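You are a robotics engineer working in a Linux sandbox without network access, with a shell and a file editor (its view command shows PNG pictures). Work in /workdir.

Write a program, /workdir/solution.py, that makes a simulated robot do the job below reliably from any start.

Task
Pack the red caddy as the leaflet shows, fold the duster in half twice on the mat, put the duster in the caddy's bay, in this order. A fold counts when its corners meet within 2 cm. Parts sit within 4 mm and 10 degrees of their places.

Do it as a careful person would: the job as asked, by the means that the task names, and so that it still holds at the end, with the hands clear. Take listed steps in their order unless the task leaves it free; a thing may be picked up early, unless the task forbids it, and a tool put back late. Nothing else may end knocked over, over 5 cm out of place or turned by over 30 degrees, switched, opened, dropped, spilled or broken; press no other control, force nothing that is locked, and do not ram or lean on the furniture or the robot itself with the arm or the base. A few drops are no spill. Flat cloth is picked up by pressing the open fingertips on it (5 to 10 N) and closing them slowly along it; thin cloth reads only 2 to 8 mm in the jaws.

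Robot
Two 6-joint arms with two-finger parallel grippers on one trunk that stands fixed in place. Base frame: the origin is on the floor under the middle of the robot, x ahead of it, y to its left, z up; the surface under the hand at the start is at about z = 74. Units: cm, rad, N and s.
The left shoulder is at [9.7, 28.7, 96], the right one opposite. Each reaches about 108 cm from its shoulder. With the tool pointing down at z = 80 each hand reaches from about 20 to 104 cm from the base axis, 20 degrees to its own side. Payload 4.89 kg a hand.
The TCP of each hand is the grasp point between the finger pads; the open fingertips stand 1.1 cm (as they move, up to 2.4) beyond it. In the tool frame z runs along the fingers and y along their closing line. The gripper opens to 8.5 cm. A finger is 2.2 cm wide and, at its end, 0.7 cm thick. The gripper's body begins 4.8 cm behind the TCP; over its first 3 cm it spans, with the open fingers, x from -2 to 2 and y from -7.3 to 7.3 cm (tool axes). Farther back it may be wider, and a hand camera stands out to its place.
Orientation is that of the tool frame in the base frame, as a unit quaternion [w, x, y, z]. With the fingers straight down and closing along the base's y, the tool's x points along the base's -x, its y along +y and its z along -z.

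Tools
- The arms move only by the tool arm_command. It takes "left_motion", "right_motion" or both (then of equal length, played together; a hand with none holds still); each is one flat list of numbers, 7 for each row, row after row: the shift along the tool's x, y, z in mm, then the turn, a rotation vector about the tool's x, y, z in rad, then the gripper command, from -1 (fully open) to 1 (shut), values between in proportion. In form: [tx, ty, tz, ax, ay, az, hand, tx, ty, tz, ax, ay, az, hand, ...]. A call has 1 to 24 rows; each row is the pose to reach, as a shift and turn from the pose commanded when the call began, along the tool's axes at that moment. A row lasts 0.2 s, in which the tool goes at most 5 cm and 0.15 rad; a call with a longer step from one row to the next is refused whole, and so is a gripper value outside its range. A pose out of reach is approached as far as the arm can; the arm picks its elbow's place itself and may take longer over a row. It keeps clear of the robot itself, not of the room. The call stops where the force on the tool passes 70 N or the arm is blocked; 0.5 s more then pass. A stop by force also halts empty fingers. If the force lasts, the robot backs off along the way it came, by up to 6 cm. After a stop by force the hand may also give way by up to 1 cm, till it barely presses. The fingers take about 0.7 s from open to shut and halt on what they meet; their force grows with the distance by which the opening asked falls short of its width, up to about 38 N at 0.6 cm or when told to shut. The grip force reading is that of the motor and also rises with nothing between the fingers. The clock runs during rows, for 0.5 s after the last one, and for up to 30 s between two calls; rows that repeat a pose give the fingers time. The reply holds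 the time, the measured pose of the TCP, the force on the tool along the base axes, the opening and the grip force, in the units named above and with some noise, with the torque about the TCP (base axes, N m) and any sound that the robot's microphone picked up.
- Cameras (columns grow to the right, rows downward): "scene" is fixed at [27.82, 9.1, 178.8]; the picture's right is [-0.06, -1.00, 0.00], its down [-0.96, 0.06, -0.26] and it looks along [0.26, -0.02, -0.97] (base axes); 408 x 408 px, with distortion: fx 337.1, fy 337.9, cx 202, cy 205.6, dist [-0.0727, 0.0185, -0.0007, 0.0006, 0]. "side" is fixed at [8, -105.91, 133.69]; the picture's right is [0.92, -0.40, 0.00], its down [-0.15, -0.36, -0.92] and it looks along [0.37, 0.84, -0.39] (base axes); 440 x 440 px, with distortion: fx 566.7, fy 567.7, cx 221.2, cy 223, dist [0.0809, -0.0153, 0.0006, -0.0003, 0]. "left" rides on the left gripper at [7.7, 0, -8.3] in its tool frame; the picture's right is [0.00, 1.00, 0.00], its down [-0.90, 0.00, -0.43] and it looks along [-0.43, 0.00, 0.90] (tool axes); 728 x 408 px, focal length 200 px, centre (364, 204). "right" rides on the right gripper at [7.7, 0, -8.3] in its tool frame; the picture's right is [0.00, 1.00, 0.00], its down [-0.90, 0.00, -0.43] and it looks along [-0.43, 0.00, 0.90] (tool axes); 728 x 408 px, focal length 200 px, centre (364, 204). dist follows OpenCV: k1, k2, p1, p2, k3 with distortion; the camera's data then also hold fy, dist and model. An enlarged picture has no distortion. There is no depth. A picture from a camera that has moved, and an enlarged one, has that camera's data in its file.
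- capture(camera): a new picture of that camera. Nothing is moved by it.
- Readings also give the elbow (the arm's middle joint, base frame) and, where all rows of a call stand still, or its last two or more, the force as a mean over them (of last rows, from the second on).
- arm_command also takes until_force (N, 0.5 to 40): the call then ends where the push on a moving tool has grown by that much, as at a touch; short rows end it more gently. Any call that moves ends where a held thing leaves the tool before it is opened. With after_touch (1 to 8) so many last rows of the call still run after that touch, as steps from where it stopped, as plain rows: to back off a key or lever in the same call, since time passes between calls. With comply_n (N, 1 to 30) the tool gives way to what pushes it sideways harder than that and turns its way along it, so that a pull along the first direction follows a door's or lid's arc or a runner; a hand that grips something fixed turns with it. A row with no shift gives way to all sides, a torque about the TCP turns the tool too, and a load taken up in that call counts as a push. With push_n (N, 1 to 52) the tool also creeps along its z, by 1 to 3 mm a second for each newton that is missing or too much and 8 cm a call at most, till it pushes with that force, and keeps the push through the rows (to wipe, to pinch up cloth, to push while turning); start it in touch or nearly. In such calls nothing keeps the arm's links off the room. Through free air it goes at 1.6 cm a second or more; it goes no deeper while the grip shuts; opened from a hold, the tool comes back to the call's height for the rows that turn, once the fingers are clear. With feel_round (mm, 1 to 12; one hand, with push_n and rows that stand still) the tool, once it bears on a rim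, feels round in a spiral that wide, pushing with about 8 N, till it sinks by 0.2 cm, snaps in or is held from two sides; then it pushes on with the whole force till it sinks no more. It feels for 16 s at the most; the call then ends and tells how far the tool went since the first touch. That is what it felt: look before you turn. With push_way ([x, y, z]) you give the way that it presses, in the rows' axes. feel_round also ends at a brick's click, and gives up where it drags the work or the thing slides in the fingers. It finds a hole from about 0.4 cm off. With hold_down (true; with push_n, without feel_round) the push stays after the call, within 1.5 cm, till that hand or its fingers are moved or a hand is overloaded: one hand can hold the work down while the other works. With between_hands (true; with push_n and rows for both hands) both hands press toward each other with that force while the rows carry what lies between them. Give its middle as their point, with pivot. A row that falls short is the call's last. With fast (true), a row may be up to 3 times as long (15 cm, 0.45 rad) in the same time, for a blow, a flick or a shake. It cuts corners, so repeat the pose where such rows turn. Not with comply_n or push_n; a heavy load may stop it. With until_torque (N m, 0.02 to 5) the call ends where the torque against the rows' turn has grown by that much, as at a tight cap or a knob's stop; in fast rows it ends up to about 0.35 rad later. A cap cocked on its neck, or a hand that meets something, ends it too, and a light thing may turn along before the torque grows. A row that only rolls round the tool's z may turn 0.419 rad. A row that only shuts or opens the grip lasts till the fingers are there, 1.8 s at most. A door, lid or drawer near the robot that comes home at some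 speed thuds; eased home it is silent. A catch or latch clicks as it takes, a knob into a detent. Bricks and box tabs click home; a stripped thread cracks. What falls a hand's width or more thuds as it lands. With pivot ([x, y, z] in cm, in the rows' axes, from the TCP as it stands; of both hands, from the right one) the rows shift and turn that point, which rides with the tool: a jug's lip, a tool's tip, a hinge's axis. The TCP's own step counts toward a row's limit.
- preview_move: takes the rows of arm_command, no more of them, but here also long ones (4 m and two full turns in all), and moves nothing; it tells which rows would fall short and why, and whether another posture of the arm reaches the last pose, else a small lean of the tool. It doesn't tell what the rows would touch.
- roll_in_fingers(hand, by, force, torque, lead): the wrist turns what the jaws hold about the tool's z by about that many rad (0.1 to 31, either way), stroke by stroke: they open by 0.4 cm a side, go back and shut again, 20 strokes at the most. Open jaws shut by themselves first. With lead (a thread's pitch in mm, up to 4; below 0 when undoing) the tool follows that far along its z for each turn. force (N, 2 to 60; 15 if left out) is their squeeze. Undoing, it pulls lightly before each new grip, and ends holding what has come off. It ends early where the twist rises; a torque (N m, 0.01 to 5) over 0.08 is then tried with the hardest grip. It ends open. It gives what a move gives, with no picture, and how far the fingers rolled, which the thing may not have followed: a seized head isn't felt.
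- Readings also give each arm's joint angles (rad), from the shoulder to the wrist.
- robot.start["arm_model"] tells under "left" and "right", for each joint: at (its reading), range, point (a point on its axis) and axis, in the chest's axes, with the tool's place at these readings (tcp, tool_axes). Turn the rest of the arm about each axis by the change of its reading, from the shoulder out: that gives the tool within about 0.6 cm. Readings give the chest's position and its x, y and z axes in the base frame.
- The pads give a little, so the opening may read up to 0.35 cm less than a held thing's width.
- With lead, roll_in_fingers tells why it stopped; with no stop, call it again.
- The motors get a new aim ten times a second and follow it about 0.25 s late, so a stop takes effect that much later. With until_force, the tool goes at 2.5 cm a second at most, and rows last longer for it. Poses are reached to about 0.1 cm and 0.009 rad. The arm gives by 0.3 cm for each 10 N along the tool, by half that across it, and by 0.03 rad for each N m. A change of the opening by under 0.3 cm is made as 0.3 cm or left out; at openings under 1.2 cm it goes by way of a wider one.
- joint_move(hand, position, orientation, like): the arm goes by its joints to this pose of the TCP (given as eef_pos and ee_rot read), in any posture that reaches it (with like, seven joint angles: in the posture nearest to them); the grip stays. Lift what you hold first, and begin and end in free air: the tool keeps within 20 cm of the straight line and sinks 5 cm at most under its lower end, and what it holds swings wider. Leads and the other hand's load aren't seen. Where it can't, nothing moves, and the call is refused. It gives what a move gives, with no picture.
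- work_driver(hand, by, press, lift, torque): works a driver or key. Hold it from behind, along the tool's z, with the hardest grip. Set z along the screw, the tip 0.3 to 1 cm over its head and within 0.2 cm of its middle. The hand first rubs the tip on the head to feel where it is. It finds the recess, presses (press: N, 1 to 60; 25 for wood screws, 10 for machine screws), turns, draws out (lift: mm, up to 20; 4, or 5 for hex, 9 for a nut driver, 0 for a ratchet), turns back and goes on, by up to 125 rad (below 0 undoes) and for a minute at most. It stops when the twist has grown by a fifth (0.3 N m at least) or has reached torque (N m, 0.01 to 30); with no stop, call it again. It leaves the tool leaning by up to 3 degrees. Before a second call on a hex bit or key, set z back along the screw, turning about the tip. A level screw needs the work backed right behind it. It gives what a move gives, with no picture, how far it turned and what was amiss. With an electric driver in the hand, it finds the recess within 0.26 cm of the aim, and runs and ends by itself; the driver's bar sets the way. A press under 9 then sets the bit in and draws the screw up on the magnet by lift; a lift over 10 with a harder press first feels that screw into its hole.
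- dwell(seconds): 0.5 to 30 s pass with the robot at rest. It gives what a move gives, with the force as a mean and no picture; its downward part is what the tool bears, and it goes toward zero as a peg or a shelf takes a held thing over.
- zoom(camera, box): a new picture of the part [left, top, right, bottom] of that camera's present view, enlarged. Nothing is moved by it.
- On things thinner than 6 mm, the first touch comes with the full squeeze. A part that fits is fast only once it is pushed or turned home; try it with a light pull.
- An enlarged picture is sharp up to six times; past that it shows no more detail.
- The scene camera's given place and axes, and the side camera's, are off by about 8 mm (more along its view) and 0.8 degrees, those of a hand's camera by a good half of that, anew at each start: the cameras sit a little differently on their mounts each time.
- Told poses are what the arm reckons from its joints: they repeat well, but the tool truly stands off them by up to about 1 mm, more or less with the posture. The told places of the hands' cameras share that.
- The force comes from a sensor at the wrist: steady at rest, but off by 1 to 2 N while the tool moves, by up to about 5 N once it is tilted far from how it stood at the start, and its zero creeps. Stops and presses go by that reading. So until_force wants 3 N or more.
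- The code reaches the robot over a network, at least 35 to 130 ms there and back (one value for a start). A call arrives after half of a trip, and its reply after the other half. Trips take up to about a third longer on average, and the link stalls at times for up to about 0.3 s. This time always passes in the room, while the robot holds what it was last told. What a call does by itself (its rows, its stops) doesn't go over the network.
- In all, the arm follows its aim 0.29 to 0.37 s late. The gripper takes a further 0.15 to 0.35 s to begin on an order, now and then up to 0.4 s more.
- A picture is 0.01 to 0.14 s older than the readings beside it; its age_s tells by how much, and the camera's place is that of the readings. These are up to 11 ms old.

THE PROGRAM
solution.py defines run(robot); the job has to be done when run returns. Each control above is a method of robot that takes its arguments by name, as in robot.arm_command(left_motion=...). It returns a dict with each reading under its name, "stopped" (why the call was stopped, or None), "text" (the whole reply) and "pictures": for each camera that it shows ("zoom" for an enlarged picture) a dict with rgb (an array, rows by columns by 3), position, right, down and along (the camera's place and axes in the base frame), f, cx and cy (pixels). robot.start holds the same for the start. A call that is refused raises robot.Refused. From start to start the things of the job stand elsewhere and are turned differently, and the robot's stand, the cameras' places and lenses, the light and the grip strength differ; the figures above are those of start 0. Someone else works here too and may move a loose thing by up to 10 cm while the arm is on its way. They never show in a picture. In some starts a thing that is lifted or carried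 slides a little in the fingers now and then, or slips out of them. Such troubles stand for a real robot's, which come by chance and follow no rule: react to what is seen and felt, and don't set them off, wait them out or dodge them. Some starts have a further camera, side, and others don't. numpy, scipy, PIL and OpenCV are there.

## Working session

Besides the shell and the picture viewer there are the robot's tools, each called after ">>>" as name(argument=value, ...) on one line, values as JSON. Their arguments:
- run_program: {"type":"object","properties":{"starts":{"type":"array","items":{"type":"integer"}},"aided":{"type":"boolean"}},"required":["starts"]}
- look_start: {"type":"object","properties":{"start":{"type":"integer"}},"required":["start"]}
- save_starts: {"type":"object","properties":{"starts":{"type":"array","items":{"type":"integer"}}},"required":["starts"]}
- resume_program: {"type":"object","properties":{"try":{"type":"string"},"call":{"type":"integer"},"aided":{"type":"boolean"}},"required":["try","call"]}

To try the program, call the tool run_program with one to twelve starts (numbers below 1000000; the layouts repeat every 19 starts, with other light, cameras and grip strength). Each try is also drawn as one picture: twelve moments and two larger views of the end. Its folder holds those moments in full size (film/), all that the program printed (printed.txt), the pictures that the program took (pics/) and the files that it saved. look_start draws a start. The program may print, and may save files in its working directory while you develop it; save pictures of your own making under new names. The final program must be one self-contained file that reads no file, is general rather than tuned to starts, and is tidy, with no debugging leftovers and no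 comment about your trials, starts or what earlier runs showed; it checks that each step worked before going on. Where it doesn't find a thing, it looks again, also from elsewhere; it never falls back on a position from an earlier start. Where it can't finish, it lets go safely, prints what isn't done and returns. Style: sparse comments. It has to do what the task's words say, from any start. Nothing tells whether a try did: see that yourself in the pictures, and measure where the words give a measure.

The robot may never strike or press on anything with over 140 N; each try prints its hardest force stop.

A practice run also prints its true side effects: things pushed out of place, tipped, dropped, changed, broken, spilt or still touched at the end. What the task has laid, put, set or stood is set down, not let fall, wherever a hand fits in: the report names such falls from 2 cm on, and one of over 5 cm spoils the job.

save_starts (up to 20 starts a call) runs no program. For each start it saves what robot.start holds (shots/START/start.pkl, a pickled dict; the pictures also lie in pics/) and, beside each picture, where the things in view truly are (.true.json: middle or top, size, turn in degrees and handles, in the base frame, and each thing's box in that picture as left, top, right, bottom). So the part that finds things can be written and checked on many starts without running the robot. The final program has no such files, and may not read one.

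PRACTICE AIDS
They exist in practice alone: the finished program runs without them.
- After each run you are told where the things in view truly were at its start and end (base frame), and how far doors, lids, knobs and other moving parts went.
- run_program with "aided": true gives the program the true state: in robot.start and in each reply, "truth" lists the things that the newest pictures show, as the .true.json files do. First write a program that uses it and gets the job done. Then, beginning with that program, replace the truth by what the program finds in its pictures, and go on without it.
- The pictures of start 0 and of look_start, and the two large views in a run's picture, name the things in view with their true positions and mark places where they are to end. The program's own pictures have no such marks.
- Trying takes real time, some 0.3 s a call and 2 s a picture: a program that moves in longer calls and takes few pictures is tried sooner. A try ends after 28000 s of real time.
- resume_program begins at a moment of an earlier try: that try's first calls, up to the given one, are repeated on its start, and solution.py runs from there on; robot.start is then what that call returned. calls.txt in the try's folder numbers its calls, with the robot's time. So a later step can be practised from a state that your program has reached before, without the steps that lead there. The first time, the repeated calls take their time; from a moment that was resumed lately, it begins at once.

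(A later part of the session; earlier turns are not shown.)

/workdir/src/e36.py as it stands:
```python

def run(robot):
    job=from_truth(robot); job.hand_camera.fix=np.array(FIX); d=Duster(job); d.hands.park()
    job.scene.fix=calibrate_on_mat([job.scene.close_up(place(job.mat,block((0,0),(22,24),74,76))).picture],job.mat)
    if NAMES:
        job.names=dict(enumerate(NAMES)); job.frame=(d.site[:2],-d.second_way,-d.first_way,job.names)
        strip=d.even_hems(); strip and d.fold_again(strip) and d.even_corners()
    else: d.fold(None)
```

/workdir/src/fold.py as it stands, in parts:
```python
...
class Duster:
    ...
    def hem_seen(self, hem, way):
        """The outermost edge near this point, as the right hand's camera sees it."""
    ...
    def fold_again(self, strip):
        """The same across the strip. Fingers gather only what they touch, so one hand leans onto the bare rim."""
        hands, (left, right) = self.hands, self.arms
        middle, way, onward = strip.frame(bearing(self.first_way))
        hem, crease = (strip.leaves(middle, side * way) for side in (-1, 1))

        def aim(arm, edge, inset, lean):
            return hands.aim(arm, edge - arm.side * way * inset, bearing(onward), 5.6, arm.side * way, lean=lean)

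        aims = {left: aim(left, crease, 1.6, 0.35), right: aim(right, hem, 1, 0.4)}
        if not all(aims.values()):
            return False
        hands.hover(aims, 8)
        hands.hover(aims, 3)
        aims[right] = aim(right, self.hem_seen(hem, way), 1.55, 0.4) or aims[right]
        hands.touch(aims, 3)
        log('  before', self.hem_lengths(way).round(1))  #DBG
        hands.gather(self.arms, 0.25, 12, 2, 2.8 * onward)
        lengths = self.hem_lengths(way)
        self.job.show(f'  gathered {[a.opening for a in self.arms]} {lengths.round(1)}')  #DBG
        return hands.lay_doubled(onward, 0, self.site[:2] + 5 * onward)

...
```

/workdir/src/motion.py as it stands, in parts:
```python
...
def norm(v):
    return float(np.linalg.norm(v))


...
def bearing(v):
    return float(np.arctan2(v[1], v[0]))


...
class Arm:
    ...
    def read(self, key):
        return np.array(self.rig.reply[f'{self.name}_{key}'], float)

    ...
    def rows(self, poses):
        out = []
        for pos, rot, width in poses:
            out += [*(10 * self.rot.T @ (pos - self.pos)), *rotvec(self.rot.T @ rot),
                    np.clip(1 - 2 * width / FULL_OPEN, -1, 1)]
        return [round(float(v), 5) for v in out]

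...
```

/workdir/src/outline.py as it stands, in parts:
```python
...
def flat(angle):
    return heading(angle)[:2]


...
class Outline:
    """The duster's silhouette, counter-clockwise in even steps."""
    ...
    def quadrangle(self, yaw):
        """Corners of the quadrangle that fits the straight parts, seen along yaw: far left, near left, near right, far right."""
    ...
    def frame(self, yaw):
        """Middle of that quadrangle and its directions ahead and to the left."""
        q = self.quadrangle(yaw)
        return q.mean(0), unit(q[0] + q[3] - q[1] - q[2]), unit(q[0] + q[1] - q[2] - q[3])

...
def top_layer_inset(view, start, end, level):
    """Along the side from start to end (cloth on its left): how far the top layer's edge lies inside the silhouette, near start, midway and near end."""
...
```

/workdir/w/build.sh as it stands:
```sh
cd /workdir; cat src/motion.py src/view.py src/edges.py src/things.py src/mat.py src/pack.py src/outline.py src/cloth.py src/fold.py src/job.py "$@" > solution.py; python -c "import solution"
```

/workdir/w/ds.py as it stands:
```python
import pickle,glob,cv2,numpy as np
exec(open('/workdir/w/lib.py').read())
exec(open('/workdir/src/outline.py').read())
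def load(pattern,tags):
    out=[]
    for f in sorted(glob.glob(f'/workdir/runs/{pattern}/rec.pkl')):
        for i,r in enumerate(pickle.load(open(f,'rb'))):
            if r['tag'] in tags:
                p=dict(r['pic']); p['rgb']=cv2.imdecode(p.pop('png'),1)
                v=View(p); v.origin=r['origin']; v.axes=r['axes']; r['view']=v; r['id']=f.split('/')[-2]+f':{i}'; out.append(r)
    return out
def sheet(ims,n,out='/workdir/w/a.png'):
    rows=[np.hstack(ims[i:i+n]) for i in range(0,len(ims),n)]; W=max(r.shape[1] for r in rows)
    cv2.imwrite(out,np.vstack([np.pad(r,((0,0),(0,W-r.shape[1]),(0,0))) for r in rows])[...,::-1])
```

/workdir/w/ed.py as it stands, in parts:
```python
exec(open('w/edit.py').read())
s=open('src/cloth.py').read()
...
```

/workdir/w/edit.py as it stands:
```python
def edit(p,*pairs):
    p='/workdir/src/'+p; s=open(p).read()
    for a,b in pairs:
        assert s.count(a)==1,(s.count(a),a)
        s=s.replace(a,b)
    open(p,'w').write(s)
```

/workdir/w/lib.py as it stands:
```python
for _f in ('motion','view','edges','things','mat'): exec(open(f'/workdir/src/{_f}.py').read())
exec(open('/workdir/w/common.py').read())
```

```bash
cd /workdir && cat > w/p.py <<'E'
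FIX=[0.004,0.004,-0.002,0.116,-0.332,0.766]; NAMES=['Tb','Ta','Ba','Bb']
E
sh w/build.sh src/dbg.py src/e36.py w/p.py; ls runs | tail -15
```

```text
107_start7
108_start7
109_start7
110_start38
110_start39
110_start40
110_start41
110_start42
110_start43
110_start44
110_start46
110_start47
110_start48
110_start51
110_start52
```

>>> resume_program(try="110_start48", call=304, aided=true)

```text
start 48: the program ran to its end; ended at 636 s after 43 calls; force stops 0; side effects: none; picture: runs/111_start48/film.png
truly, at the start (base frame, cm): breakdown caddy middle [65.7, -28.6, 75.3], turned -88.0 degrees; chain lube can middle [76.0, -8.5, 79.4], turned -90.0 degrees; brake fluid bottle middle [76.0, 13.5, 78.4], turned -90.0 degrees; bulb carton middle [76.0, 2.5, 77.3], turned -90.0 degrees; patch tin middle [65.5, 2.5, 75.7], turned -90.0 degrees; fuse carton middle [55.5, -8.5, 75.6], turned -90.0 degrees; tape roll middle [65.5, 13.5, 75.4], turned -90.0 degrees; spark plug carton middle [65.5, -8.5, 75.6], turned -90.0 degrees; box spanner middle [55.5, 7.5, 75.5], turned -90.0 degrees; duster middle [80.2, 34.2, 76.0], its own corners [[75.9, 44.9, 74.1], [78.5, 35.0, 74.1], [76.0, 28.8, 74.3], [84.8, 44.1, 74.1]], 29% lying open; mat top [65.5, 2.5, 74.5], turned -90.0 degrees; caddy's bay top [57.1, -28.9, 74.3], turned -88.0 degrees; rubber mat middle [65.5, 2.5, 74.2], turned -90.0 degrees
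truly, at the end (base frame, cm): breakdown caddy middle [65.7, -28.6, 75.3], turned -88.0 degrees; chain lube can middle [80.1, -21.9, 80.3], turned -88.0 degrees; brake fluid bottle middle [80.3, -28.1, 79.3], turned -88.0 degrees; bulb carton middle [80.4, -34.3, 78.2], turned -88.0 degrees; patch tin middle [74.1, -22.2, 76.6], turned -88.0 degrees; fuse carton middle [74.3, -28.6, 76.5], turned -88.0 degrees; tape roll middle [74.6, -34.5, 76.3], turned -88.0 degrees; spark plug carton middle [68.6, -23.8, 76.5], turned -88.0 degrees; box spanner middle [68.9, -33.3, 76.4], turned -88.0 degrees; duster middle [60.3, 1.4, 75.5], its own corners [[68.8, -0.1, 75.5], [68.8, -1.3, 75.6], [67.9, 7.0, 74.6], [68.0, 6.2, 74.6]], 29% lying open; mat top [65.5, 2.5, 74.5], turned -90.0 degrees; caddy's bay top [57.1, -28.9, 74.3], turned -88.0 degrees
```

```bash
cd /workdir; cat runs/111_start48/log.txt; cat runs/111_start48/printed.txt; cat w/pt.py; ls runs/111_start48 runs/111_start48/pics
```

```text
  STRIP 396 bare [3.1 3.7 4.3] t570 Ba(-13.4,5.7,0.8) Bb(13.9,5.2,0.1) Ta(-12.7,2.9,0.3) Tb(14.6,0.6,0.9) [2.9, 4.8]
  STRIP 393 bare [0.9 0.9 0.8] t585 Ba(-13.4,5.7,0.8) Bb(14.0,5.2,0.1) Ta(-13.2,4.5,0.3) Tb(13.8,4.3,1.2) [1.3, 1.4]
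  before [16.  15.9]
  gathered [0.28, 0.4] [11.9 14.8] t604 Ba(-13.6,5.2,0.7) Bb(12.5,1.8,0.1) Ta(-12.4,5.1,0.5) Tb(8.6,4.4,0.8) [1.2, 4.7]
   ridge [0.28, 0.4]
   hang t609 Ba(8.6,0.6,0.1) Bb(14.2,-0.1,0.3) Ta(11.8,5.4,5.0) Tb(14.7,4.8,5.1) 8.9
   laid [0.28, 0.35] t616 Ba(6.2,-0.2,0.1) Bb(5.7,0.5,0.1) Ta(0.8,6.4,1.1) Tb(1.4,5.4,0.9) 8.5
   insets [ 0.4  0.9 -0.8] [2.  3.4 1.3] size 15.9 18.2
  PACKET 215 gap 2.1 t623 Ba(6.2,-0.2,0.1) Bb(5.7,0.5,0.1) Ta(0.8,6.4,1.1) Tb(1.6,5.5,0.9) 8.5
   insets [0.5 1.  0.3] [0.3 3.3 1.4] size 16.1 18.0
  PACKET 218 gap 0.3 t636 Ba(6.2,-0.2,0.1) Bb(5.7,0.4,0.1) Ta(0.9,6.3,1.1) Tb(1.8,5.4,1.0) 8.4
import sys
exec(open('w/ds.py').read())
R=[r for p in sys.argv[1:] for r in load(p,['packet'])]; ims=[]
way=flat(0.75*np.pi)
for r in R:
    v=r['view']; o=Outline(r['outline']); m,w,on=o.frame(bearing(way))
    X,Y=np.meshgrid(np.arange(-10,9,0.06),np.arange(-10,9,0.06))
    P=m+X[...,None]*on+Y[...,None]*w; im=sample(v.rgb,v.project(np.insert(P,2,75.2,axis=-1)))
    g=im[...,:2].astype(np.float32).mean(2); ref=np.median(g[yellow(im)>0]); e=np.clip((g/ref-1)*400+170,0,255).astype(np.uint8); im=np.dstack([e]*3)
    for i,n in r['names'].items():
        d=r['c'][i,:2]-m; cv2.circle(im,(int((d@on+10)/0.06),int((d@w+10)/0.06)),3,{'Tb':(255,0,0),'Ta':(255,0,255),'Ba':(0,0,255),'Bb':(0,255,255)}[n],-1)
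    cv2.putText(im,r['id'][:3]+r['id'][9:],(2,310),0,0.5,(255,255,0),1); ims.append(im)
sheet(ims,5)
runs/111_start48:
calls.txt
film
film.png
log.txt
pics
printed.txt
rec.pkl
solution.py

runs/111_start48/pics:
352_scene.json
352_scene.png
353_right.json
353_right.png
354_left.json
354_left.png
355_scene.json
355_scene.png
357_zoom.json
357_zoom.png
359_zoom.json
359_zoom.png
360_zoom.json
360_zoom.png
367_zoom.json
367_zoom.png
368_zoom.json
368_zoom.png
372_zoom.json
372_zoom.png
378_right.json
378_right.png
380_right.json
380_right.png
387_zoom.json
387_zoom.png
388_zoom.json
388_zoom.png
395_zoom.json
395_zoom.png
396_zoom.json
396_zoom.png
```

View /workdir/runs/111_start48/film.png

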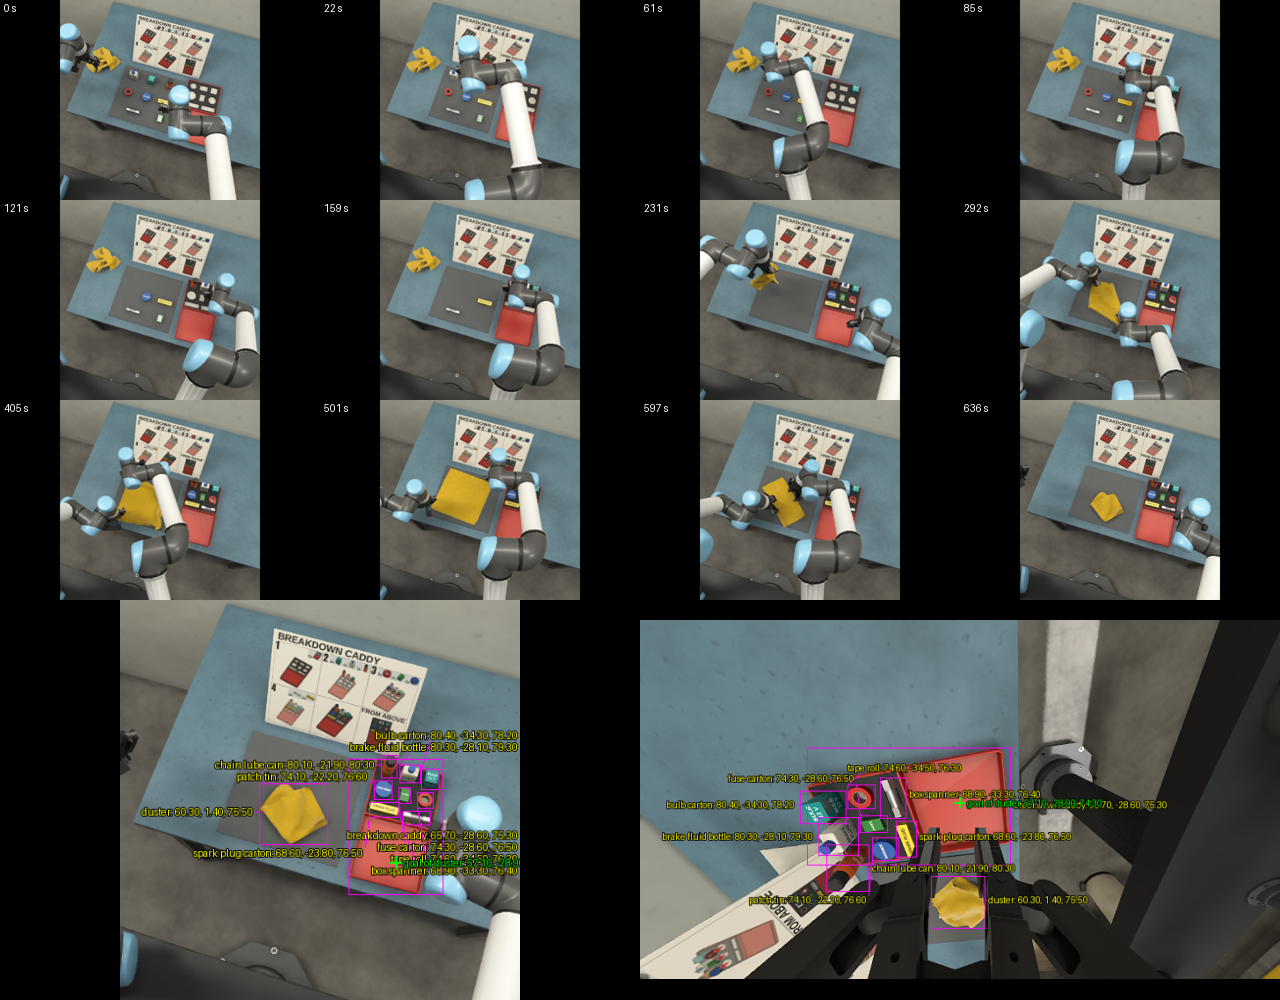

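```bash
cd /workdir && python3 - <<'E'
import cv2,numpy as np
p='runs/111_start48/pics/'
a=[cv2.imread(p+n) for n in ('368_zoom.png','372_zoom.png','378_right.png','380_right.png')]
a=[cv2.resize(x,(int(x.shape[1]*408/x.shape[0]),408)) for x in a]
top=np.hstack([a[0],a[1]]); bot=np.hstack([a[2],a[3]])
W=max(top.shape[1],bot.shape[1])
pad=lambda x:np.pad(x,((0,0),(0,W-x.shape[1]),(0,0)))
cv2.imwrite('w/a.png',np.vstack([pad(top),pad(bot)]))
E
sed -n '/^3[6-8][0-9]/p' runs/111_start48/calls.txt | cut -c1-200 | head -40; grep -h "gathered\|STRIP" runs/110_*/log.txt | head -30
```

```text
  gathered [0.29, 0.31] t643 Ba(-13.6,5.3,0.1) Bb(6.3,7.3,0.9) Ta(-13.5,2.7,0.8) Tb(7.2,4.4,0.2) [2.7, 3.1]
  gathered [0.21, 0.57] t1917 Ba(-13.0,6.2,0.1) Bb(7.1,7.9,0.1) Ta(-13.0,4.1,0.3) Tb(7.7,3.3,0.3) [2.1, 4.6]
  gathered [0.28, 0.28] t2048 Ba(-10.1,7.4,0.5) Bb(10.6,6.4,0.8) Ta(-8.9,4.7,0.8) Tb(12.0,3.4,0.2) [3.0, 3.3]
  gathered [0.24, 0.37] t1128 Ba(-14.1,4.2,0.4) Bb(10.2,7.0,0.1) Ta(-12.4,2.5,0.3) Tb(10.7,4.3,0.4) [2.4, 2.8]
  gathered [0.48, 0.4] t845 Ba(-12.1,7.3,0.1) Bb(9.2,5.6,0.1) Ta(-12.3,3.5,0.3) Tb(8.4,3.9,1.3) [2.2, 3.8]
  gathered [0.24, 0.48] t1932 Ba(-11.7,6.6,0.1) Bb(10.1,6.0,0.1) Ta(-10.2,4.8,1.1) Tb(8.7,6.1,1.1) [1.7, 2.5]
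  gathered [0.88, 0.4] t675 Ba(-13.0,5.1,0.1) Bb(8.5,6.5,0.1) Ta(-12.8,4.0,0.3) Tb(8.8,3.8,0.3) [1.2, 2.7]
  gathered [0.81, 1.0] t552 Ba(-13.6,5.1,0.1) Bb(13.4,4.0,0.3) Ta(-10.5,4.5,1.1) Tb(11.5,5.3,1.4) [2.5, 3.3]
  gathered [0.45, 0.4] t874 Ba(-11.8,5.9,1.3) Bb(9.7,5.9,0.6) Ta(-11.7,3.4,1.4) Tb(9.7,3.3,0.5) [2.6, 2.6]
```

View /workdir/w/a.png

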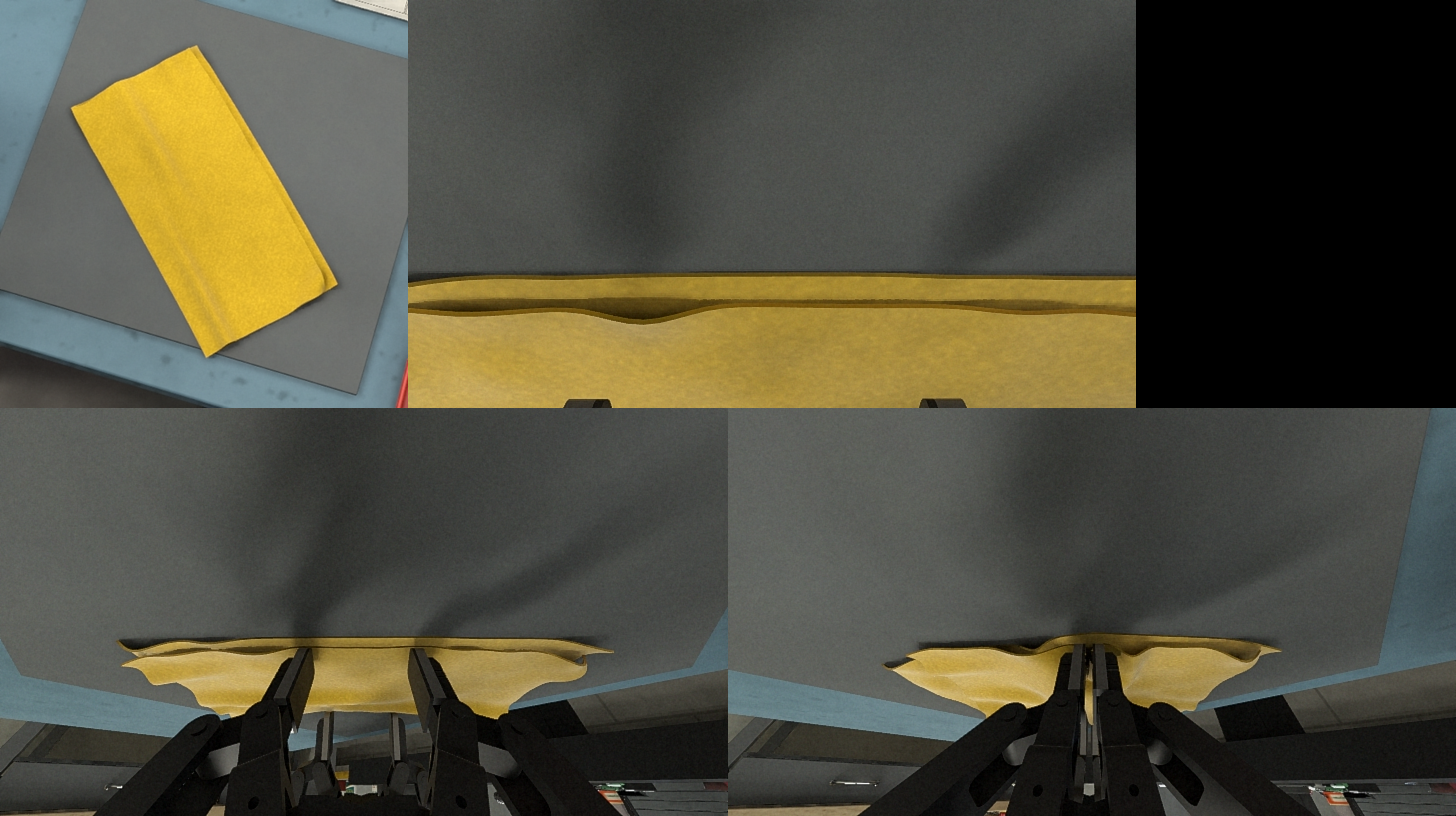

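```bash
cd /workdir && cat src/e29.py; grep -l "inset" runs/*/log.txt | tr '\n' ' '; grep -h -A3 "VAR\|var " runs/10[5-9]_*/log.txt | cut -c1-190 | head -70
```

```text
def vec(v,d): return f'({v@-d.second_way:.1f},{v@-d.first_way:.1f})'
def cycle(job,d,near,rng,names=None):
    L,R=d.arms; hands=d.hands; job.frame=None; way,on=d.first_way,d.second_way
    def top(tag,o,h=12): job.keep(tag,job.scene.close_up(block(o.centre,(h,h),74,75)),names=names,outline=o.points)
    def pick(V): return {k:v[rng.integers(len(v))] for k,v in V.items()}
    if names is None:
        o=d.spread_out(near); top('flat',o,18)
        c=job.corners(); l=local(np.r_[o.centre,d.site[2]],c); s=[norm(c[i,:2]-c[(i+1)%4,:2]) for i in range(4)]
        names={i:('T' if l[i,0]>0 else 'B')+('b' if l[i,1]>0 else 'a') for i in range(4)}
        if len(set(names.values()))<4: log('BAD NAMES'); names=dict(enumerate(('Ta','Tb','Ba','Bb')))
        log('FLAT',names,np.round(s,1),'diag %.1f %.1f'%(norm(c[0,:2]-c[2,:2]),norm(c[1,:2]-c[3,:2])),'z',(c[:,2]-74.6).round(1))
        job.frame=(d.site[:2],-on,-way,names); d.held=None
        P=pick(VAR1); log('VAR1',P)
        if not d.fold_once(o,**P): return log('FAIL fold_once')
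    job.ix=ix={n:i for i,n in names.items()}; job.frame=(d.site[:2],-on,-way,names)
    o=d.look(); job.show(f'FOLD1 {o.area:.0f}'); top('strip',o,16)
    if not 330<o.area<440: return
    q=o.quadrangle(bearing(way)); spots={R:Spot(q[1],bearing(way-on)),L:Spot(q[2],bearing(on+way))}; end={R:'a',L:'b'}
    for a,v in zip(spots,d.peek(spots)): job.keep('f1'+end[a],v,names=names,spot=(spots[a].point,-flat(spots[a].inward)),outline=o.points)
    if job.spread()[1]>3.5: return
    hands.park()
    P=pick(VAR); log('VAR',P)
    if not d.fold_again(o,**P): return log('FAIL fold_again')
    o=d.look(); job.show(f'FOLD2 {o.area:.0f}'); top('packet',o)
    if o.area>260: return
    spot=Spot(o.quadrangle(bearing(way))[2],bearing(on+way))
    def peek(tag,arm): job.keep(tag,d.peek({arm:spot})[0],names=names,spot=(spot.point,-flat(spot.inward)),outline=o.points)
    peek('f2',L)
    c=job.corners(); out=-flat(spot.inward); rest=c[[ix[n] for n in ('Ta','Ba','Bb')],:2]
    for k in range(2):
        c=job.corners(); rest=c[[ix[n] for n in ('Ta','Ba','Bb')],:2]
        err=(rest.max(0)+rest.min(0))/2-c[ix['Tb'],:2]; P=pick(VAR3)
        if not 0.7<norm(err)<4: break
        err=unit(err+0.3*out)*min(norm(err),P['most'])
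        hands.slide({L:(c[ix['Tb'],:2]-P['inset']*out,err)},press=P['press']); job.show(f' nudged by {vec(err,d)} {list(P.values())}')
        peek('f2',L)
    o=d.look(); job.show(f'TIDY2 {o.area:.0f}')
    if job.spread()[-1]>3 or job.rig.reply['clock']<UNTIL: return
    if not d.put_in_bay(o): return log('FAIL bay')
    bay=place(job.caddy,BAY_PLACE); job.frame=(bay,flat(job.caddy[2]+np.pi/2),flat(job.caddy[2]),names)
    o=d.look(bay); job.show(f'BAY {o.area:.0f}'); top('inbay',o)
    spot=Spot(o.quadrangle(job.caddy[2])[0],job.caddy[2]+1.25*np.pi)
    peek('bay',R)
    return bay
def run(robot):
    names=None
    if robot.start['clock']>5:
        job=from_truth(robot); names=globals().get('NAMES'); job.hand_camera.fix=np.array(FIX)
    else: job=Job(robot); job.stand_aside(job.rig.left); job.pack_caddy(); log('PACKED',job.rig.reply['clock'],'FIX',job.hand_camera.fix.round(3).tolist())
    d=Duster(job); d.hands.park()
    job.scene.fix=calibrate_on_mat([job.scene.close_up(place(job.mat,block((0,0),(22,24),74,76))).picture],job.mat)
    near=place(job.mat,(10,30)) if robot.start['clock']<5 else None; rng=np.random.default_rng(int(job.rig.reply['clock']*100))
    for k in range(CYCLES):
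        if k and job.rig.reply['clock']>UNTIL: break
        try: near=cycle(job,d,near,rng,names); names=None
        except Failed as e: log('FAILED',e); break
runs/086_start7/log.txt runs/087_start7/log.txt runs/088_start7/log.txt runs/089_start7/log.txt runs/103_start7/log.txt runs/104_start7/log.txt runs/109_start7/log.txt runs/110_start38/log.txt runs/110_start39/log.txt runs/110_start40/log.txt runs/110_start41/log.txt runs/110_start43/log.txt runs/110_start44/log.txt runs/110_start46/log.txt runs/110_start48/log.txt runs/111_start48/log.txt VAR1 {'short': 0.9, 'slow': 0}
   ridge [0.29, 0.23]
   hang t372 Ba(-13.3,15.4,3.7) Bb(14.2,15.5,5.2) Ta(-13.0,15.6,3.8) Tb(14.2,16.9,5.4) [0.3, 1.4]
   laid [0.29, 0.23] t379 Ba(-13.3,5.7,0.1) Bb(14.4,4.2,0.7) Ta(-13.2,5.5,0.3) Tb(14.2,4.3,1.3) [0.3, 0.6]
--
VAR {'inset': 1.35}
  gathered [0.73, 0.29] t416 Ba(-12.8,4.5,0.2) Bb(13.9,3.8,0.6) Ta(-10.5,5.2,0.1) Tb(11.7,5.2,1.2) [2.4, 2.6]
   ridge [0.73, 0.29]
   STOP stopped in row 5 (left hand): the held thing left the tool; the commanded pose is now the 
```

```bash
cd /workdir && for r in 110_start38 110_start39 110_start40 110_start41 110_start43 110_start44 110_start46 110_start48 103_start7 104_start7; do echo == $r; grep -h "FOLD1\|VAR {\|gathered\|FOLD2\|inset" runs/$r/log.txt | cut -c1-130 | head -12; done; grep -n "inset" w/fold_v3.py src/e2[0-8].py | head -20
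```

```text
== 110_start38
FOLD1 413 t618 Ba(-14.0,5.2,0.1) Bb(13.3,5.7,0.8) Ta(-13.9,2.7,0.8) Tb(14.0,2.9,0.2) [2.6, 3.0]
VAR {'inset': 1.65, 'asym': 1.0, 'cin': 1.6}
  gathered [0.29, 0.31] t643 Ba(-13.6,5.3,0.1) Bb(6.3,7.3,0.9) Ta(-13.5,2.7,0.8) Tb(7.2,4.4,0.2) [2.7, 3.1]
FOLD2 224 t662 Ba(1.8,6.0,1.3) Bb(-0.3,8.6,0.8) Ta(1.8,4.1,0.1) Tb(0.0,5.6,0.5) 5.0
FOLD1 393 t1893 Ba(-13.8,5.9,0.1) Bb(13.8,5.7,0.2) Ta(-13.4,3.9,0.4) Tb(14.0,2.7,0.2) [2.0, 3.0]
VAR {'inset': 1.35, 'asym': 1.0, 'cin': 2.1}
  gathered [0.21, 0.57] t1917 Ba(-13.0,6.2,0.1) Bb(7.1,7.9,0.1) Ta(-13.0,4.1,0.3) Tb(7.7,3.3,0.3) [2.1, 4.6]
FOLD2 213 t1937 Ba(2.7,5.9,0.5) Bb(-0.3,8.0,0.1) Ta(1.5,4.3,0.1) Tb(1.4,3.1,0.5) 5.2
== 110_start39
FOLD1 393 t2016 Ba(-14.1,5.2,0.5) Bb(13.1,5.3,0.9) Ta(-12.3,3.7,0.7) Tb(14.3,3.0,0.2) [2.3, 2.7]
VAR {'inset': 1.35, 'asym': 0.0, 'cin': 2.1}
  gathered [0.28, 0.28] t2048 Ba(-10.1,7.4,0.5) Bb(10.6,6.4,0.8) Ta(-8.9,4.7,0.8) Tb(12.0,3.4,0.2) [3.0, 3.3]
FOLD2 191 t2066 Ba(1.5,7.4,0.1) Bb(1.0,6.5,1.0) Ta(1.1,3.4,0.8) Tb(1.5,3.7,2.0) 4.1
== 110_start40
FOLD1 399 t1096 Ba(-15.0,5.0,0.3) Bb(12.4,7.2,0.1) Ta(-14.1,3.8,0.3) Tb(13.5,4.3,0.7) [1.5, 3.1]
VAR {'inset': 1.35, 'asym': 0.0, 'cin': 1.6}
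  gathered [0.24, 0.37] t1128 Ba(-14.1,4.2,0.4) Bb(10.2,7.0,0.1) Ta(-12.4,2.5,0.3) Tb(10.7,4.3,0.4) [2.4, 2.8]
FOLD2 218 t1146 Ba(4.4,5.6,0.1) Bb(1.1,6.3,0.1) Ta(1.8,1.3,0.3) Tb(1.4,3.6,1.1) 5.1
== 110_start41
FOLD1 413 t820 Ba(-13.2,7.1,0.1) Bb(14.2,5.3,0.1) Ta(-13.5,3.9,0.2) Tb(12.9,4.3,1.6) [2.2, 3.2]
VAR {'inset': 1.65, 'asym': 1.0, 'cin': 1.6}
  gathered [0.48, 0.4] t845 Ba(-12.1,7.3,0.1) Bb(9.2,5.6,0.1) Ta(-12.3,3.5,0.3) Tb(8.4,3.9,1.3) [2.2, 3.8]
FOLD2 215 t865 Ba(2.2,7.8,0.4) Bb(1.7,6.4,0.3) Ta(1.3,0.8,0.2) Tb(0.5,4.7,1.5) 7.1
== 110_start43
FOLD1 386 t1900 Ba(-15.0,4.7,0.1) Bb(12.3,5.7,0.1) Ta(-12.9,3.8,1.2) Tb(11.6,5.7,1.2) [1.3, 2.5]
VAR {'inset': 1.35, 'asym': 0.0, 'cin': 2.1}
  gathered [0.24, 0.48] t1932 Ba(-11.7,6.6,0.1) Bb(10.1,6.0,0.1) Ta(-10.2,4.8,1.1) Tb(8.7,6.1,1.1) [1.7, 2.5]
FOLD2 198 t1951 Ba(2.0,6.6,0.4) Bb(1.7,5.6,0.4) Ta(2.4,4.1,0.5) Tb(-0.1,6.3,1.6) 3.5
== 110_start44
FOLD1 388 t648 Ba(-14.2,4.8,0.1) Bb(13.6,6.1,0.1) Ta(-13.5,4.1,0.3) Tb(13.5,3.9,0.3) [1.0, 2.2]
VAR {'inset': 1.65, 'asym': 1.0, 'cin': 1.6}
  gathered [0.88, 0.4] t675 Ba(-13.0,5.1,0.1) Bb(8.5,6.5,0.1) Ta(-12.8,4.0,0.3) Tb(8.8,3.8,0.3) [1.2, 2.7]
FOLD2 194 t694 Ba(1.3,7.5,0.3) Bb(1.5,7.6,0.4) Ta(0.3,7.1,0.1) Tb(1.7,5.0,0.6) 2.6
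== 110_start46
FOLD1 398 t523 Ba(-13.8,5.9,0.1) Bb(13.9,5.6,0.1) Ta(-12.8,4.8,1.1) Tb(13.6,5.6,1.6) [1.5, 1.8]
VAR {'inset': 1.35, 'asym': 0.0, 'cin': 2.1}
  gathered [0.81, 1.0] t552 Ba(-13.6,5.1,0.1) Bb(13.4,4.0,0.3) Ta(-10.5,4.5,1.1) Tb(11.5,5.3,1.4) [2.5, 3.3]
FOLD2 234 t571 Ba(7.2,-0.3,0.1) Bb(4.3,2.1,0.8) Ta(1.3,3.5,0.1) Tb(1.7,5.8,1.2) 8.3
== 110_start48
FOLD1 400 t567 Ba(-13.4,5.6,0.8) Bb(13.9,5.2,0.1) Ta(-12.6,2.9,0.3) Tb(14.6,0.5,0.9) [2.9, 4.8]
FOLD1 415 t850 Ba(-12.6,6.1,1.2) Bb(14.8,5.1,0.6) Ta(-12.3,3.6,1.5) Tb(14.9,3.4,0.5) [1.8, 2.6]
VAR {'inset': 1.65, 'asym': 1.0, 'cin': 1.6}
  gathered [0.45, 0.4] t874 Ba(-11.8,5.9,1.3) Bb(9.7,5.9,0.6) Ta(-11.7,3.4,1.4) Tb(9.7,3.3,0.5) [2.6, 2.6]
FOLD2 221 t893 Ba(1.6,7.3,0.1) Bb(1.5,7.0,1.5) Ta(1.3,5.0,0.1) Tb(1.5,4.9,1.1) 2.6
== 103_start7
FOLD1 391 t359 Ba(-13.9,6.4,0.2) Bb(13.9,6.3,0.1) Ta(-13.8,6.3,1.0) Tb(13.5,6.0,0.3) [0.5, 0.8]
{'lean': 0.2, 'inset': 1.75, 'slant': 1.3, 'shift': -0.3}
  gathered [0.31, 0.21] t383 Ba(-13.2,6.4,0.3) Bb(8.6,6.4,0.1) Ta(-12.9,6.2,0.7) Tb(5.7,6.2,0.3) [0.6, 2.9]
FOLD2 254 t403 Ba(7.1,-5.3,0.1) Bb(5.2,-5.2,0.3) Ta(0.7,5.8,0.1) Tb(-1.2,5.4,0.3) [2.0, 2.0]
== 104_start7
FOLD1 391 t359 Ba(-13.9,6.4,0.2) Bb(13.9,6.3,0.1) Ta(-13.8,6.3,1.0) Tb(13.5,6.0,0.3) [0.5, 0.8]
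{'lean': 0.45, 'inset': 1.65, 'push': 2.8, 'slant': 0.8, 'shift': -0.3, 'width': 4.6, 'at_b': 2.6}
  gathered [0.29, 0.73] t384 Ba(-13.4,6.3,0.3) Bb(9.4,6.9,0.1) Ta(-13.1,6.0,0.8) Tb(7.9,5.2,0.3) [0.6, 2.2]
FOLD2 319 t403 Ba(3.6,-6.6,0.1) Bb(7.3,-12.5,0.1) Ta(2.2,4.3,0.1) Tb(0.4,5.2,0.1) [2.0, 7.0]
w/fold_v3.py:51:            self.hands.iron({arm: (Spot(tips[k] - inset * outs[k], bearing(-outs[k])), tips[k] + (run - inset) * outs[k], press)
w/fold_v3.py:52:                             for arm, k in zip(self.arms, (pair, pair + 2)) for inset, run, press in [plan(k)]})
w/fold_v3.py:163:    def fold_again(self, outline, inset=1.65, lean=0.4, shift=-0.2, asym=0.0, cin=1.6):
w/fold_v3.py:169:        def aim(arm, edge, inset, lean):
w/fold_v3.py:170:            return hands.aim(arm, edge - arm.side * way * inset, bearing(onward), 5.6, arm.side * way, lean=lean)
w/fold_v3.py:177:        aims[right] = aim(right, self.hem_seen(hem, way), inset, lean) or aims[right]
src/e20.py:2:def trial(job,d,ix,kind,width,inset,press=0.25,dip=0.0,side=1.0):
src/e20.py:6:        aim=hands.aim(R,tip-inset*k,bearing(k)+np.pi/2,width,k); hands.touch({R:aim},4); hands.gather([R],press=press); out=k; pull=0.3
src/e20.py:8:        hands.touch({R:end_aim(d,R,tip,on,way,width,inset,side,dip,0)},4); plough(job,[R],on,dip,press); out=on; pull=inset-0.3
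src/e20.py:12:    log(f'TRIAL {kind} w {width} in {inset} press {press} dip {dip} side {side} | {before} | F {f:.0f} open {R.opening}',*[n+str(np.array([(c[ix[n]]-t)[:2]@out,(c[ix[n]]-t)[:2]@leftward(out),(c[ix[n]]-t)[2]]).round(1)) for n in ('Ta','Ba')],'mat',np.round(job.truth()['mat']['top'][:2]-job.mat[:2],1) if 'mat' in job.truth() else '')
src/e21.py:2:def x_fold(job,d,ix,o,width=6.0,inset=1.6,press=0.25,lean=0.0,clean=0.5,cturn=0.0,cwidth=6.0,cinset=1.8,tiltend=0.7,short=1.2,endh=1.2,roll=0.8,apex=0.95,opn=2.4):
src/e21.py:7:    aims={R:hands.aim(R,tip[R]-inset*ks[R],bearing(ks[R])+np.pi/2,width,ks[R],lean=lean),
src/e21.py:8:          L:hands.aim(L,tip[L]-(cinset+0.7*(clean>0))*ks[L],bearing(ks[L])+np.pi/2-cturn,cwidth,flat(bearing(ks[L])-cturn),lean=clean)}
src/e26.py:5:def stroke(d,q,pair,o,press=0.1,inset=6,over=2.0,width=0.0,lean=0.3):
src/e26.py:8:        out=unit(q[k]-q[(k+2)%4]); start=q[k]-inset*out; end=q[k]+over*out
src/e28.py:9:def fold2(d,outline,push=2.2,regrip=1,inset=0.25,lean=0.4,press=0.25,width=5.6,cwidth=5.6,shift=0.0,back=2.6,final=0.4,gap=2.2,lean2=0.0,lift=0.3,press2=0.0):
src/e28.py:13:    def aim(arm,edge,inset,lean,w=width):
src/e28.py:15:        return hands.aim(arm,edge-out*(inset+1.1*np.cos(lean)),bearing(onward),w,out,lean=lean)
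src/e28.py:22:    hands.touch({left:aim(left,crease,0.2,0.35,cwidth),right:aim(right,seen,inset,lean)},3); pic('hem')
```

```bash
cd /workdir && python3 - <<'E'
exec(open('w/edit.py').read())
edit('fold.py',("self.hem_seen(hem, way), 1.55, 0.4)","self.hem_seen(hem, way), 0.9, 0.4)"))
E
sh w/build.sh src/dbg.py src/e36.py w/p.py
```

```text
(no output)
```

>>> resume_program(try="110_start48", call=304, aided=true)

```text
start 48: the program ran to its end; ended at 621 s after 35 calls; force stops 0; side effects: none; picture: runs/112_start48/film.png
truly, at the start (base frame, cm): breakdown caddy middle [65.7, -28.6, 75.3], turned -88.0 degrees; chain lube can middle [76.0, -8.5, 79.4], turned -90.0 degrees; brake fluid bottle middle [76.0, 13.5, 78.4], turned -90.0 degrees; bulb carton middle [76.0, 2.5, 77.3], turned -90.0 degrees; patch tin middle [65.5, 2.5, 75.7], turned -90.0 degrees; fuse carton middle [55.5, -8.5, 75.6], turned -90.0 degrees; tape roll middle [65.5, 13.5, 75.4], turned -90.0 degrees; spark plug carton middle [65.5, -8.5, 75.6], turned -90.0 degrees; box spanner middle [55.5, 7.5, 75.5], turned -90.0 degrees; duster middle [80.2, 34.2, 76.0], its own corners [[75.9, 44.9, 74.1], [78.5, 35.0, 74.1], [76.0, 28.8, 74.3], [84.8, 44.1, 74.1]], 29% lying open; mat top [65.5, 2.5, 74.5], turned -90.0 degrees; caddy's bay top [57.1, -28.9, 74.3], turned -88.0 degrees; rubber mat middle [65.5, 2.5, 74.2], turned -90.0 degrees
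truly, at the end (base frame, cm): breakdown caddy middle [65.7, -28.6, 75.3], turned -88.0 degrees; chain lube can middle [80.1, -21.9, 80.3], turned -88.0 degrees; brake fluid bottle middle [80.3, -28.1, 79.3], turned -88.0 degrees; bulb carton middle [80.4, -34.3, 78.2], turned -88.0 degrees; patch tin middle [74.1, -22.2, 76.6], turned -88.0 degrees; fuse carton middle [74.3, -28.6, 76.5], turned -88.0 degrees; tape roll middle [74.6, -34.5, 76.3], turned -88.0 degrees; spark plug carton middle [68.6, -23.8, 76.5], turned -88.0 degrees; box spanner middle [68.9, -33.3, 76.4], turned -88.0 degrees; duster middle [59.9, -0.2, 75.0], its own corners [[68.1, 1.3, 77.0], [67.4, 0.0, 75.4], [69.0, 0.8, 75.1], [69.0, 1.1, 75.3]], 26% lying open; mat top [65.5, 2.5, 74.5], turned -90.0 degrees; caddy's bay top [57.1, -28.9, 74.3], turned -88.0 degrees
```

```bash
cd /workdir; cat runs/112_start48/log.txt; cat w/ds.py; nproc
```

```text
  STRIP 396 bare [3.1 3.7 4.3] t570 Ba(-13.4,5.7,0.8) Bb(13.9,5.2,0.1) Ta(-12.7,2.9,0.3) Tb(14.6,0.6,0.9) [2.9, 4.8]
  STRIP 393 bare [0.9 0.9 0.8] t585 Ba(-13.4,5.7,0.8) Bb(14.0,5.2,0.1) Ta(-13.2,4.5,0.3) Tb(13.7,4.4,1.2) [1.3, 1.4]
  before [15.5 15.9]
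  gathered [0.4, 0.35] [11.9 12.5] t602 Ba(-13.0,5.4,1.0) Bb(10.2,4.1,0.1) Ta(-13.1,4.3,0.2) Tb(10.0,3.0,1.2) [1.3, 1.5]
   ridge [0.4, 0.35]
   hang t607 Ba(11.4,4.9,3.4) Bb(12.6,4.5,3.6) Ta(11.7,4.1,4.0) Tb(15.1,3.7,4.4) 4.0
   laid [0.35, 0.33] t614 Ba(2.5,4.9,0.8) Bb(2.8,4.7,0.8) Ta(0.8,4.4,0.9) Tb(2.3,4.0,2.5) 2.2
   insets [0.6 0.5 0.6] [0. 0. 0.] size 14.3 14.5
  PACKET 196 gap 0.6 t621 Ba(2.5,4.9,0.6) Bb(2.8,4.7,0.8) Ta(0.8,4.4,0.9) Tb(2.3,4.0,2.5) 2.2
import pickle,glob,cv2,numpy as np
exec(open('/workdir/w/lib.py').read())
exec(open('/workdir/src/outline.py').read())
def load(pattern,tags):
    out=[]
    for f in sorted(glob.glob(f'/workdir/runs/{pattern}/rec.pkl')):
        for i,r in enumerate(pickle.load(open(f,'rb'))):
            if r['tag'] in tags:
                p=dict(r['pic']); p['rgb']=cv2.imdecode(p.pop('png'),1)
                v=View(p); v.origin=r['origin']; v.axes=r['axes']; r['view']=v; r['id']=f.split('/')[-2]+f':{i}'; out.append(r)
    return out
def sheet(ims,n,out='/workdir/w/a.png'):
    rows=[np.hstack(ims[i:i+n]) for i in range(0,len(ims),n)]; W=max(r.shape[1] for r in rows)
    cv2.imwrite(out,np.vstack([np.pad(r,((0,0),(0,W-r.shape[1]),(0,0))) for r in rows])[...,::-1])
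2
```

```bash
cd /workdir && cat > w/ver.py <<'E'
import sys
exec(open('w/ds.py').read())
R=[r for p in sys.argv[1:] for r in load(p,['packet'])]
way=flat(0.75*np.pi); rows=[]
for r in R:
    if r['c'] is None: continue
    o=Outline(r['outline'],r['view']); q=o.quadrangle(bearing(way)); m,w,on=o.frame(bearing(way)); c=r['c']
    D=np.linalg.norm(c[:,None]-c,axis=2).max(); D2=np.linalg.norm(c[:,None,:2]-c[:,:2],axis=2).max()
    size=cv2.minAreaRect(o.points.astype(np.float32))[1]
    hem,end=top_layer_inset(o.view,q[1],q[2],75.2),top_layer_inset(o.view,q[2],q[3],75.2)
    hull=cv2.contourArea(cv2.convexHull(o.points.astype(np.float32)))
    ix={n:i for i,n in (r['names'] or {}).items()}
    rel=' '.join(f"{n}({(c[ix[n],:2]-c[ix['Ba'],:2])@-on:.1f},{(c[ix[n],:2]-c[ix['Ba'],:2])@-w:.1f})" for n in ('Ta','Bb','Tb')) if ix else ''
    rows.append((D2,f"{r['id'][:3]}{r['id'][9:]:7s} {D:.1f} {D2:.1f} area {o.area:.0f} box {size[0]*size[1]:.0f} hull {hull-o.area:.0f} ext {np.ptp(o.points@w):.1f} {np.ptp(o.points@on):.1f} hem {hem.round(1)} end {end.round(1)} {rel}"))
for _,s in sorted(rows): print(s)
E
python3 w/ver.py '*' | head -60; python3 w/pt.py '11[12]_*'
```

```text
11248:5    2.2 1.9 area 196 box 205 hull 0 ext 14.2 14.5 hem [0.6 0.5 0.6] end [0. 0. 0.] Ta(-1.6,-0.7) Bb(0.2,-0.2) Tb(-0.2,-1.0)
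0957:5     2.8 2.2 area 198 box 222 hull 3 ext 14.5 15.4 hem [0. 0. 0.] end [1.7 0.9 0.3] Ta(-1.5,-0.5) Bb(0.7,-0.1) Tb(-1.4,0.6)
11048:10   2.6 2.4 area 221 box 229 hull 1 ext 15.6 14.7 hem [2.8 2.7 2.5] end [0. 0. 0.] Ta(-0.3,-2.3) Bb(-0.1,-0.4) Tb(-0.1,-2.4)
11044:6    2.6 2.6 area 194 box 205 hull 3 ext 14.6 14.6 hem [1.5 1.9 2.3] end [0. 0. 0.] Ta(-1.0,-0.3) Bb(0.2,0.1) Tb(0.1,-2.6)
11043:6    3.5 3.3 area 198 box 217 hull 2 ext 14.8 14.7 hem [0.4 0.5 0.3] end [2.1 2.  1.6] Ta(0.3,-2.5) Bb(-0.3,-1.0) Tb(-2.1,-0.2)
11039:6    4.1 4.0 area 191 box 209 hull 2 ext 15.0 14.0 hem [0.7 0.7 0.6] end [0. 0. 0.] Ta(-0.7,-3.9) Bb(-0.6,-0.8) Tb(-0.3,-3.7)
11038:6    5.0 4.9 area 224 box 252 hull 5 ext 17.1 14.9 hem [3.1 3.  0.9] end [0. 0. 0.] Ta(-0.0,-1.8) Bb(-2.0,2.5) Tb(-1.8,-0.4)
11040:6    5.1 5.1 area 218 box 247 hull 9 ext 15.9 15.5 hem [3.2 3.  2.1] end [2.9 2.5 1.6] Ta(-2.8,-4.4) Bb(-3.2,0.6) Tb(-3.0,-2.0)
11038:15   5.2 5.2 area 213 box 242 hull 3 ext 16.3 15.0 hem [2.4 3.6 2.9] end [1.2 1.2 1.4] Ta(-1.2,-1.7) Bb(-2.9,2.0) Tb(-1.3,-2.9)
11041:6    7.1 7.1 area 215 box 240 hull 4 ext 16.8 14.8 hem [2.9 3.1 3.1] end [1.3 1.3 0.9] Ta(-0.4,-7.0) Bb(-0.5,-1.4) Tb(-1.5,-3.2)
11046:6    8.3 8.2 area 234 box 309 hull 10 ext 17.2 19.4 hem [0. 0. 0.] end [2.8 4.5 2. ] Ta(-6.7,3.9) Bb(-3.4,2.4) Tb(-6.8,6.1)
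11148:6    8.4 8.3 area 218 box 273 hull 6 ext 16.0 17.9 hem [0.5 0.9 0.3] end [0.2 3.3 1.4] Ta(-6.2,6.8) Bb(-0.6,0.7) Tb(-5.2,5.9)
11148:5    8.5 8.4 area 215 box 273 hull 7 ext 15.8 18.1 hem [ 0.4  0.9 -0.8] end [1.7 3.4 1.3] Ta(-6.7,6.6) Bb(-0.6,0.7) Tb(-5.8,5.7)
```

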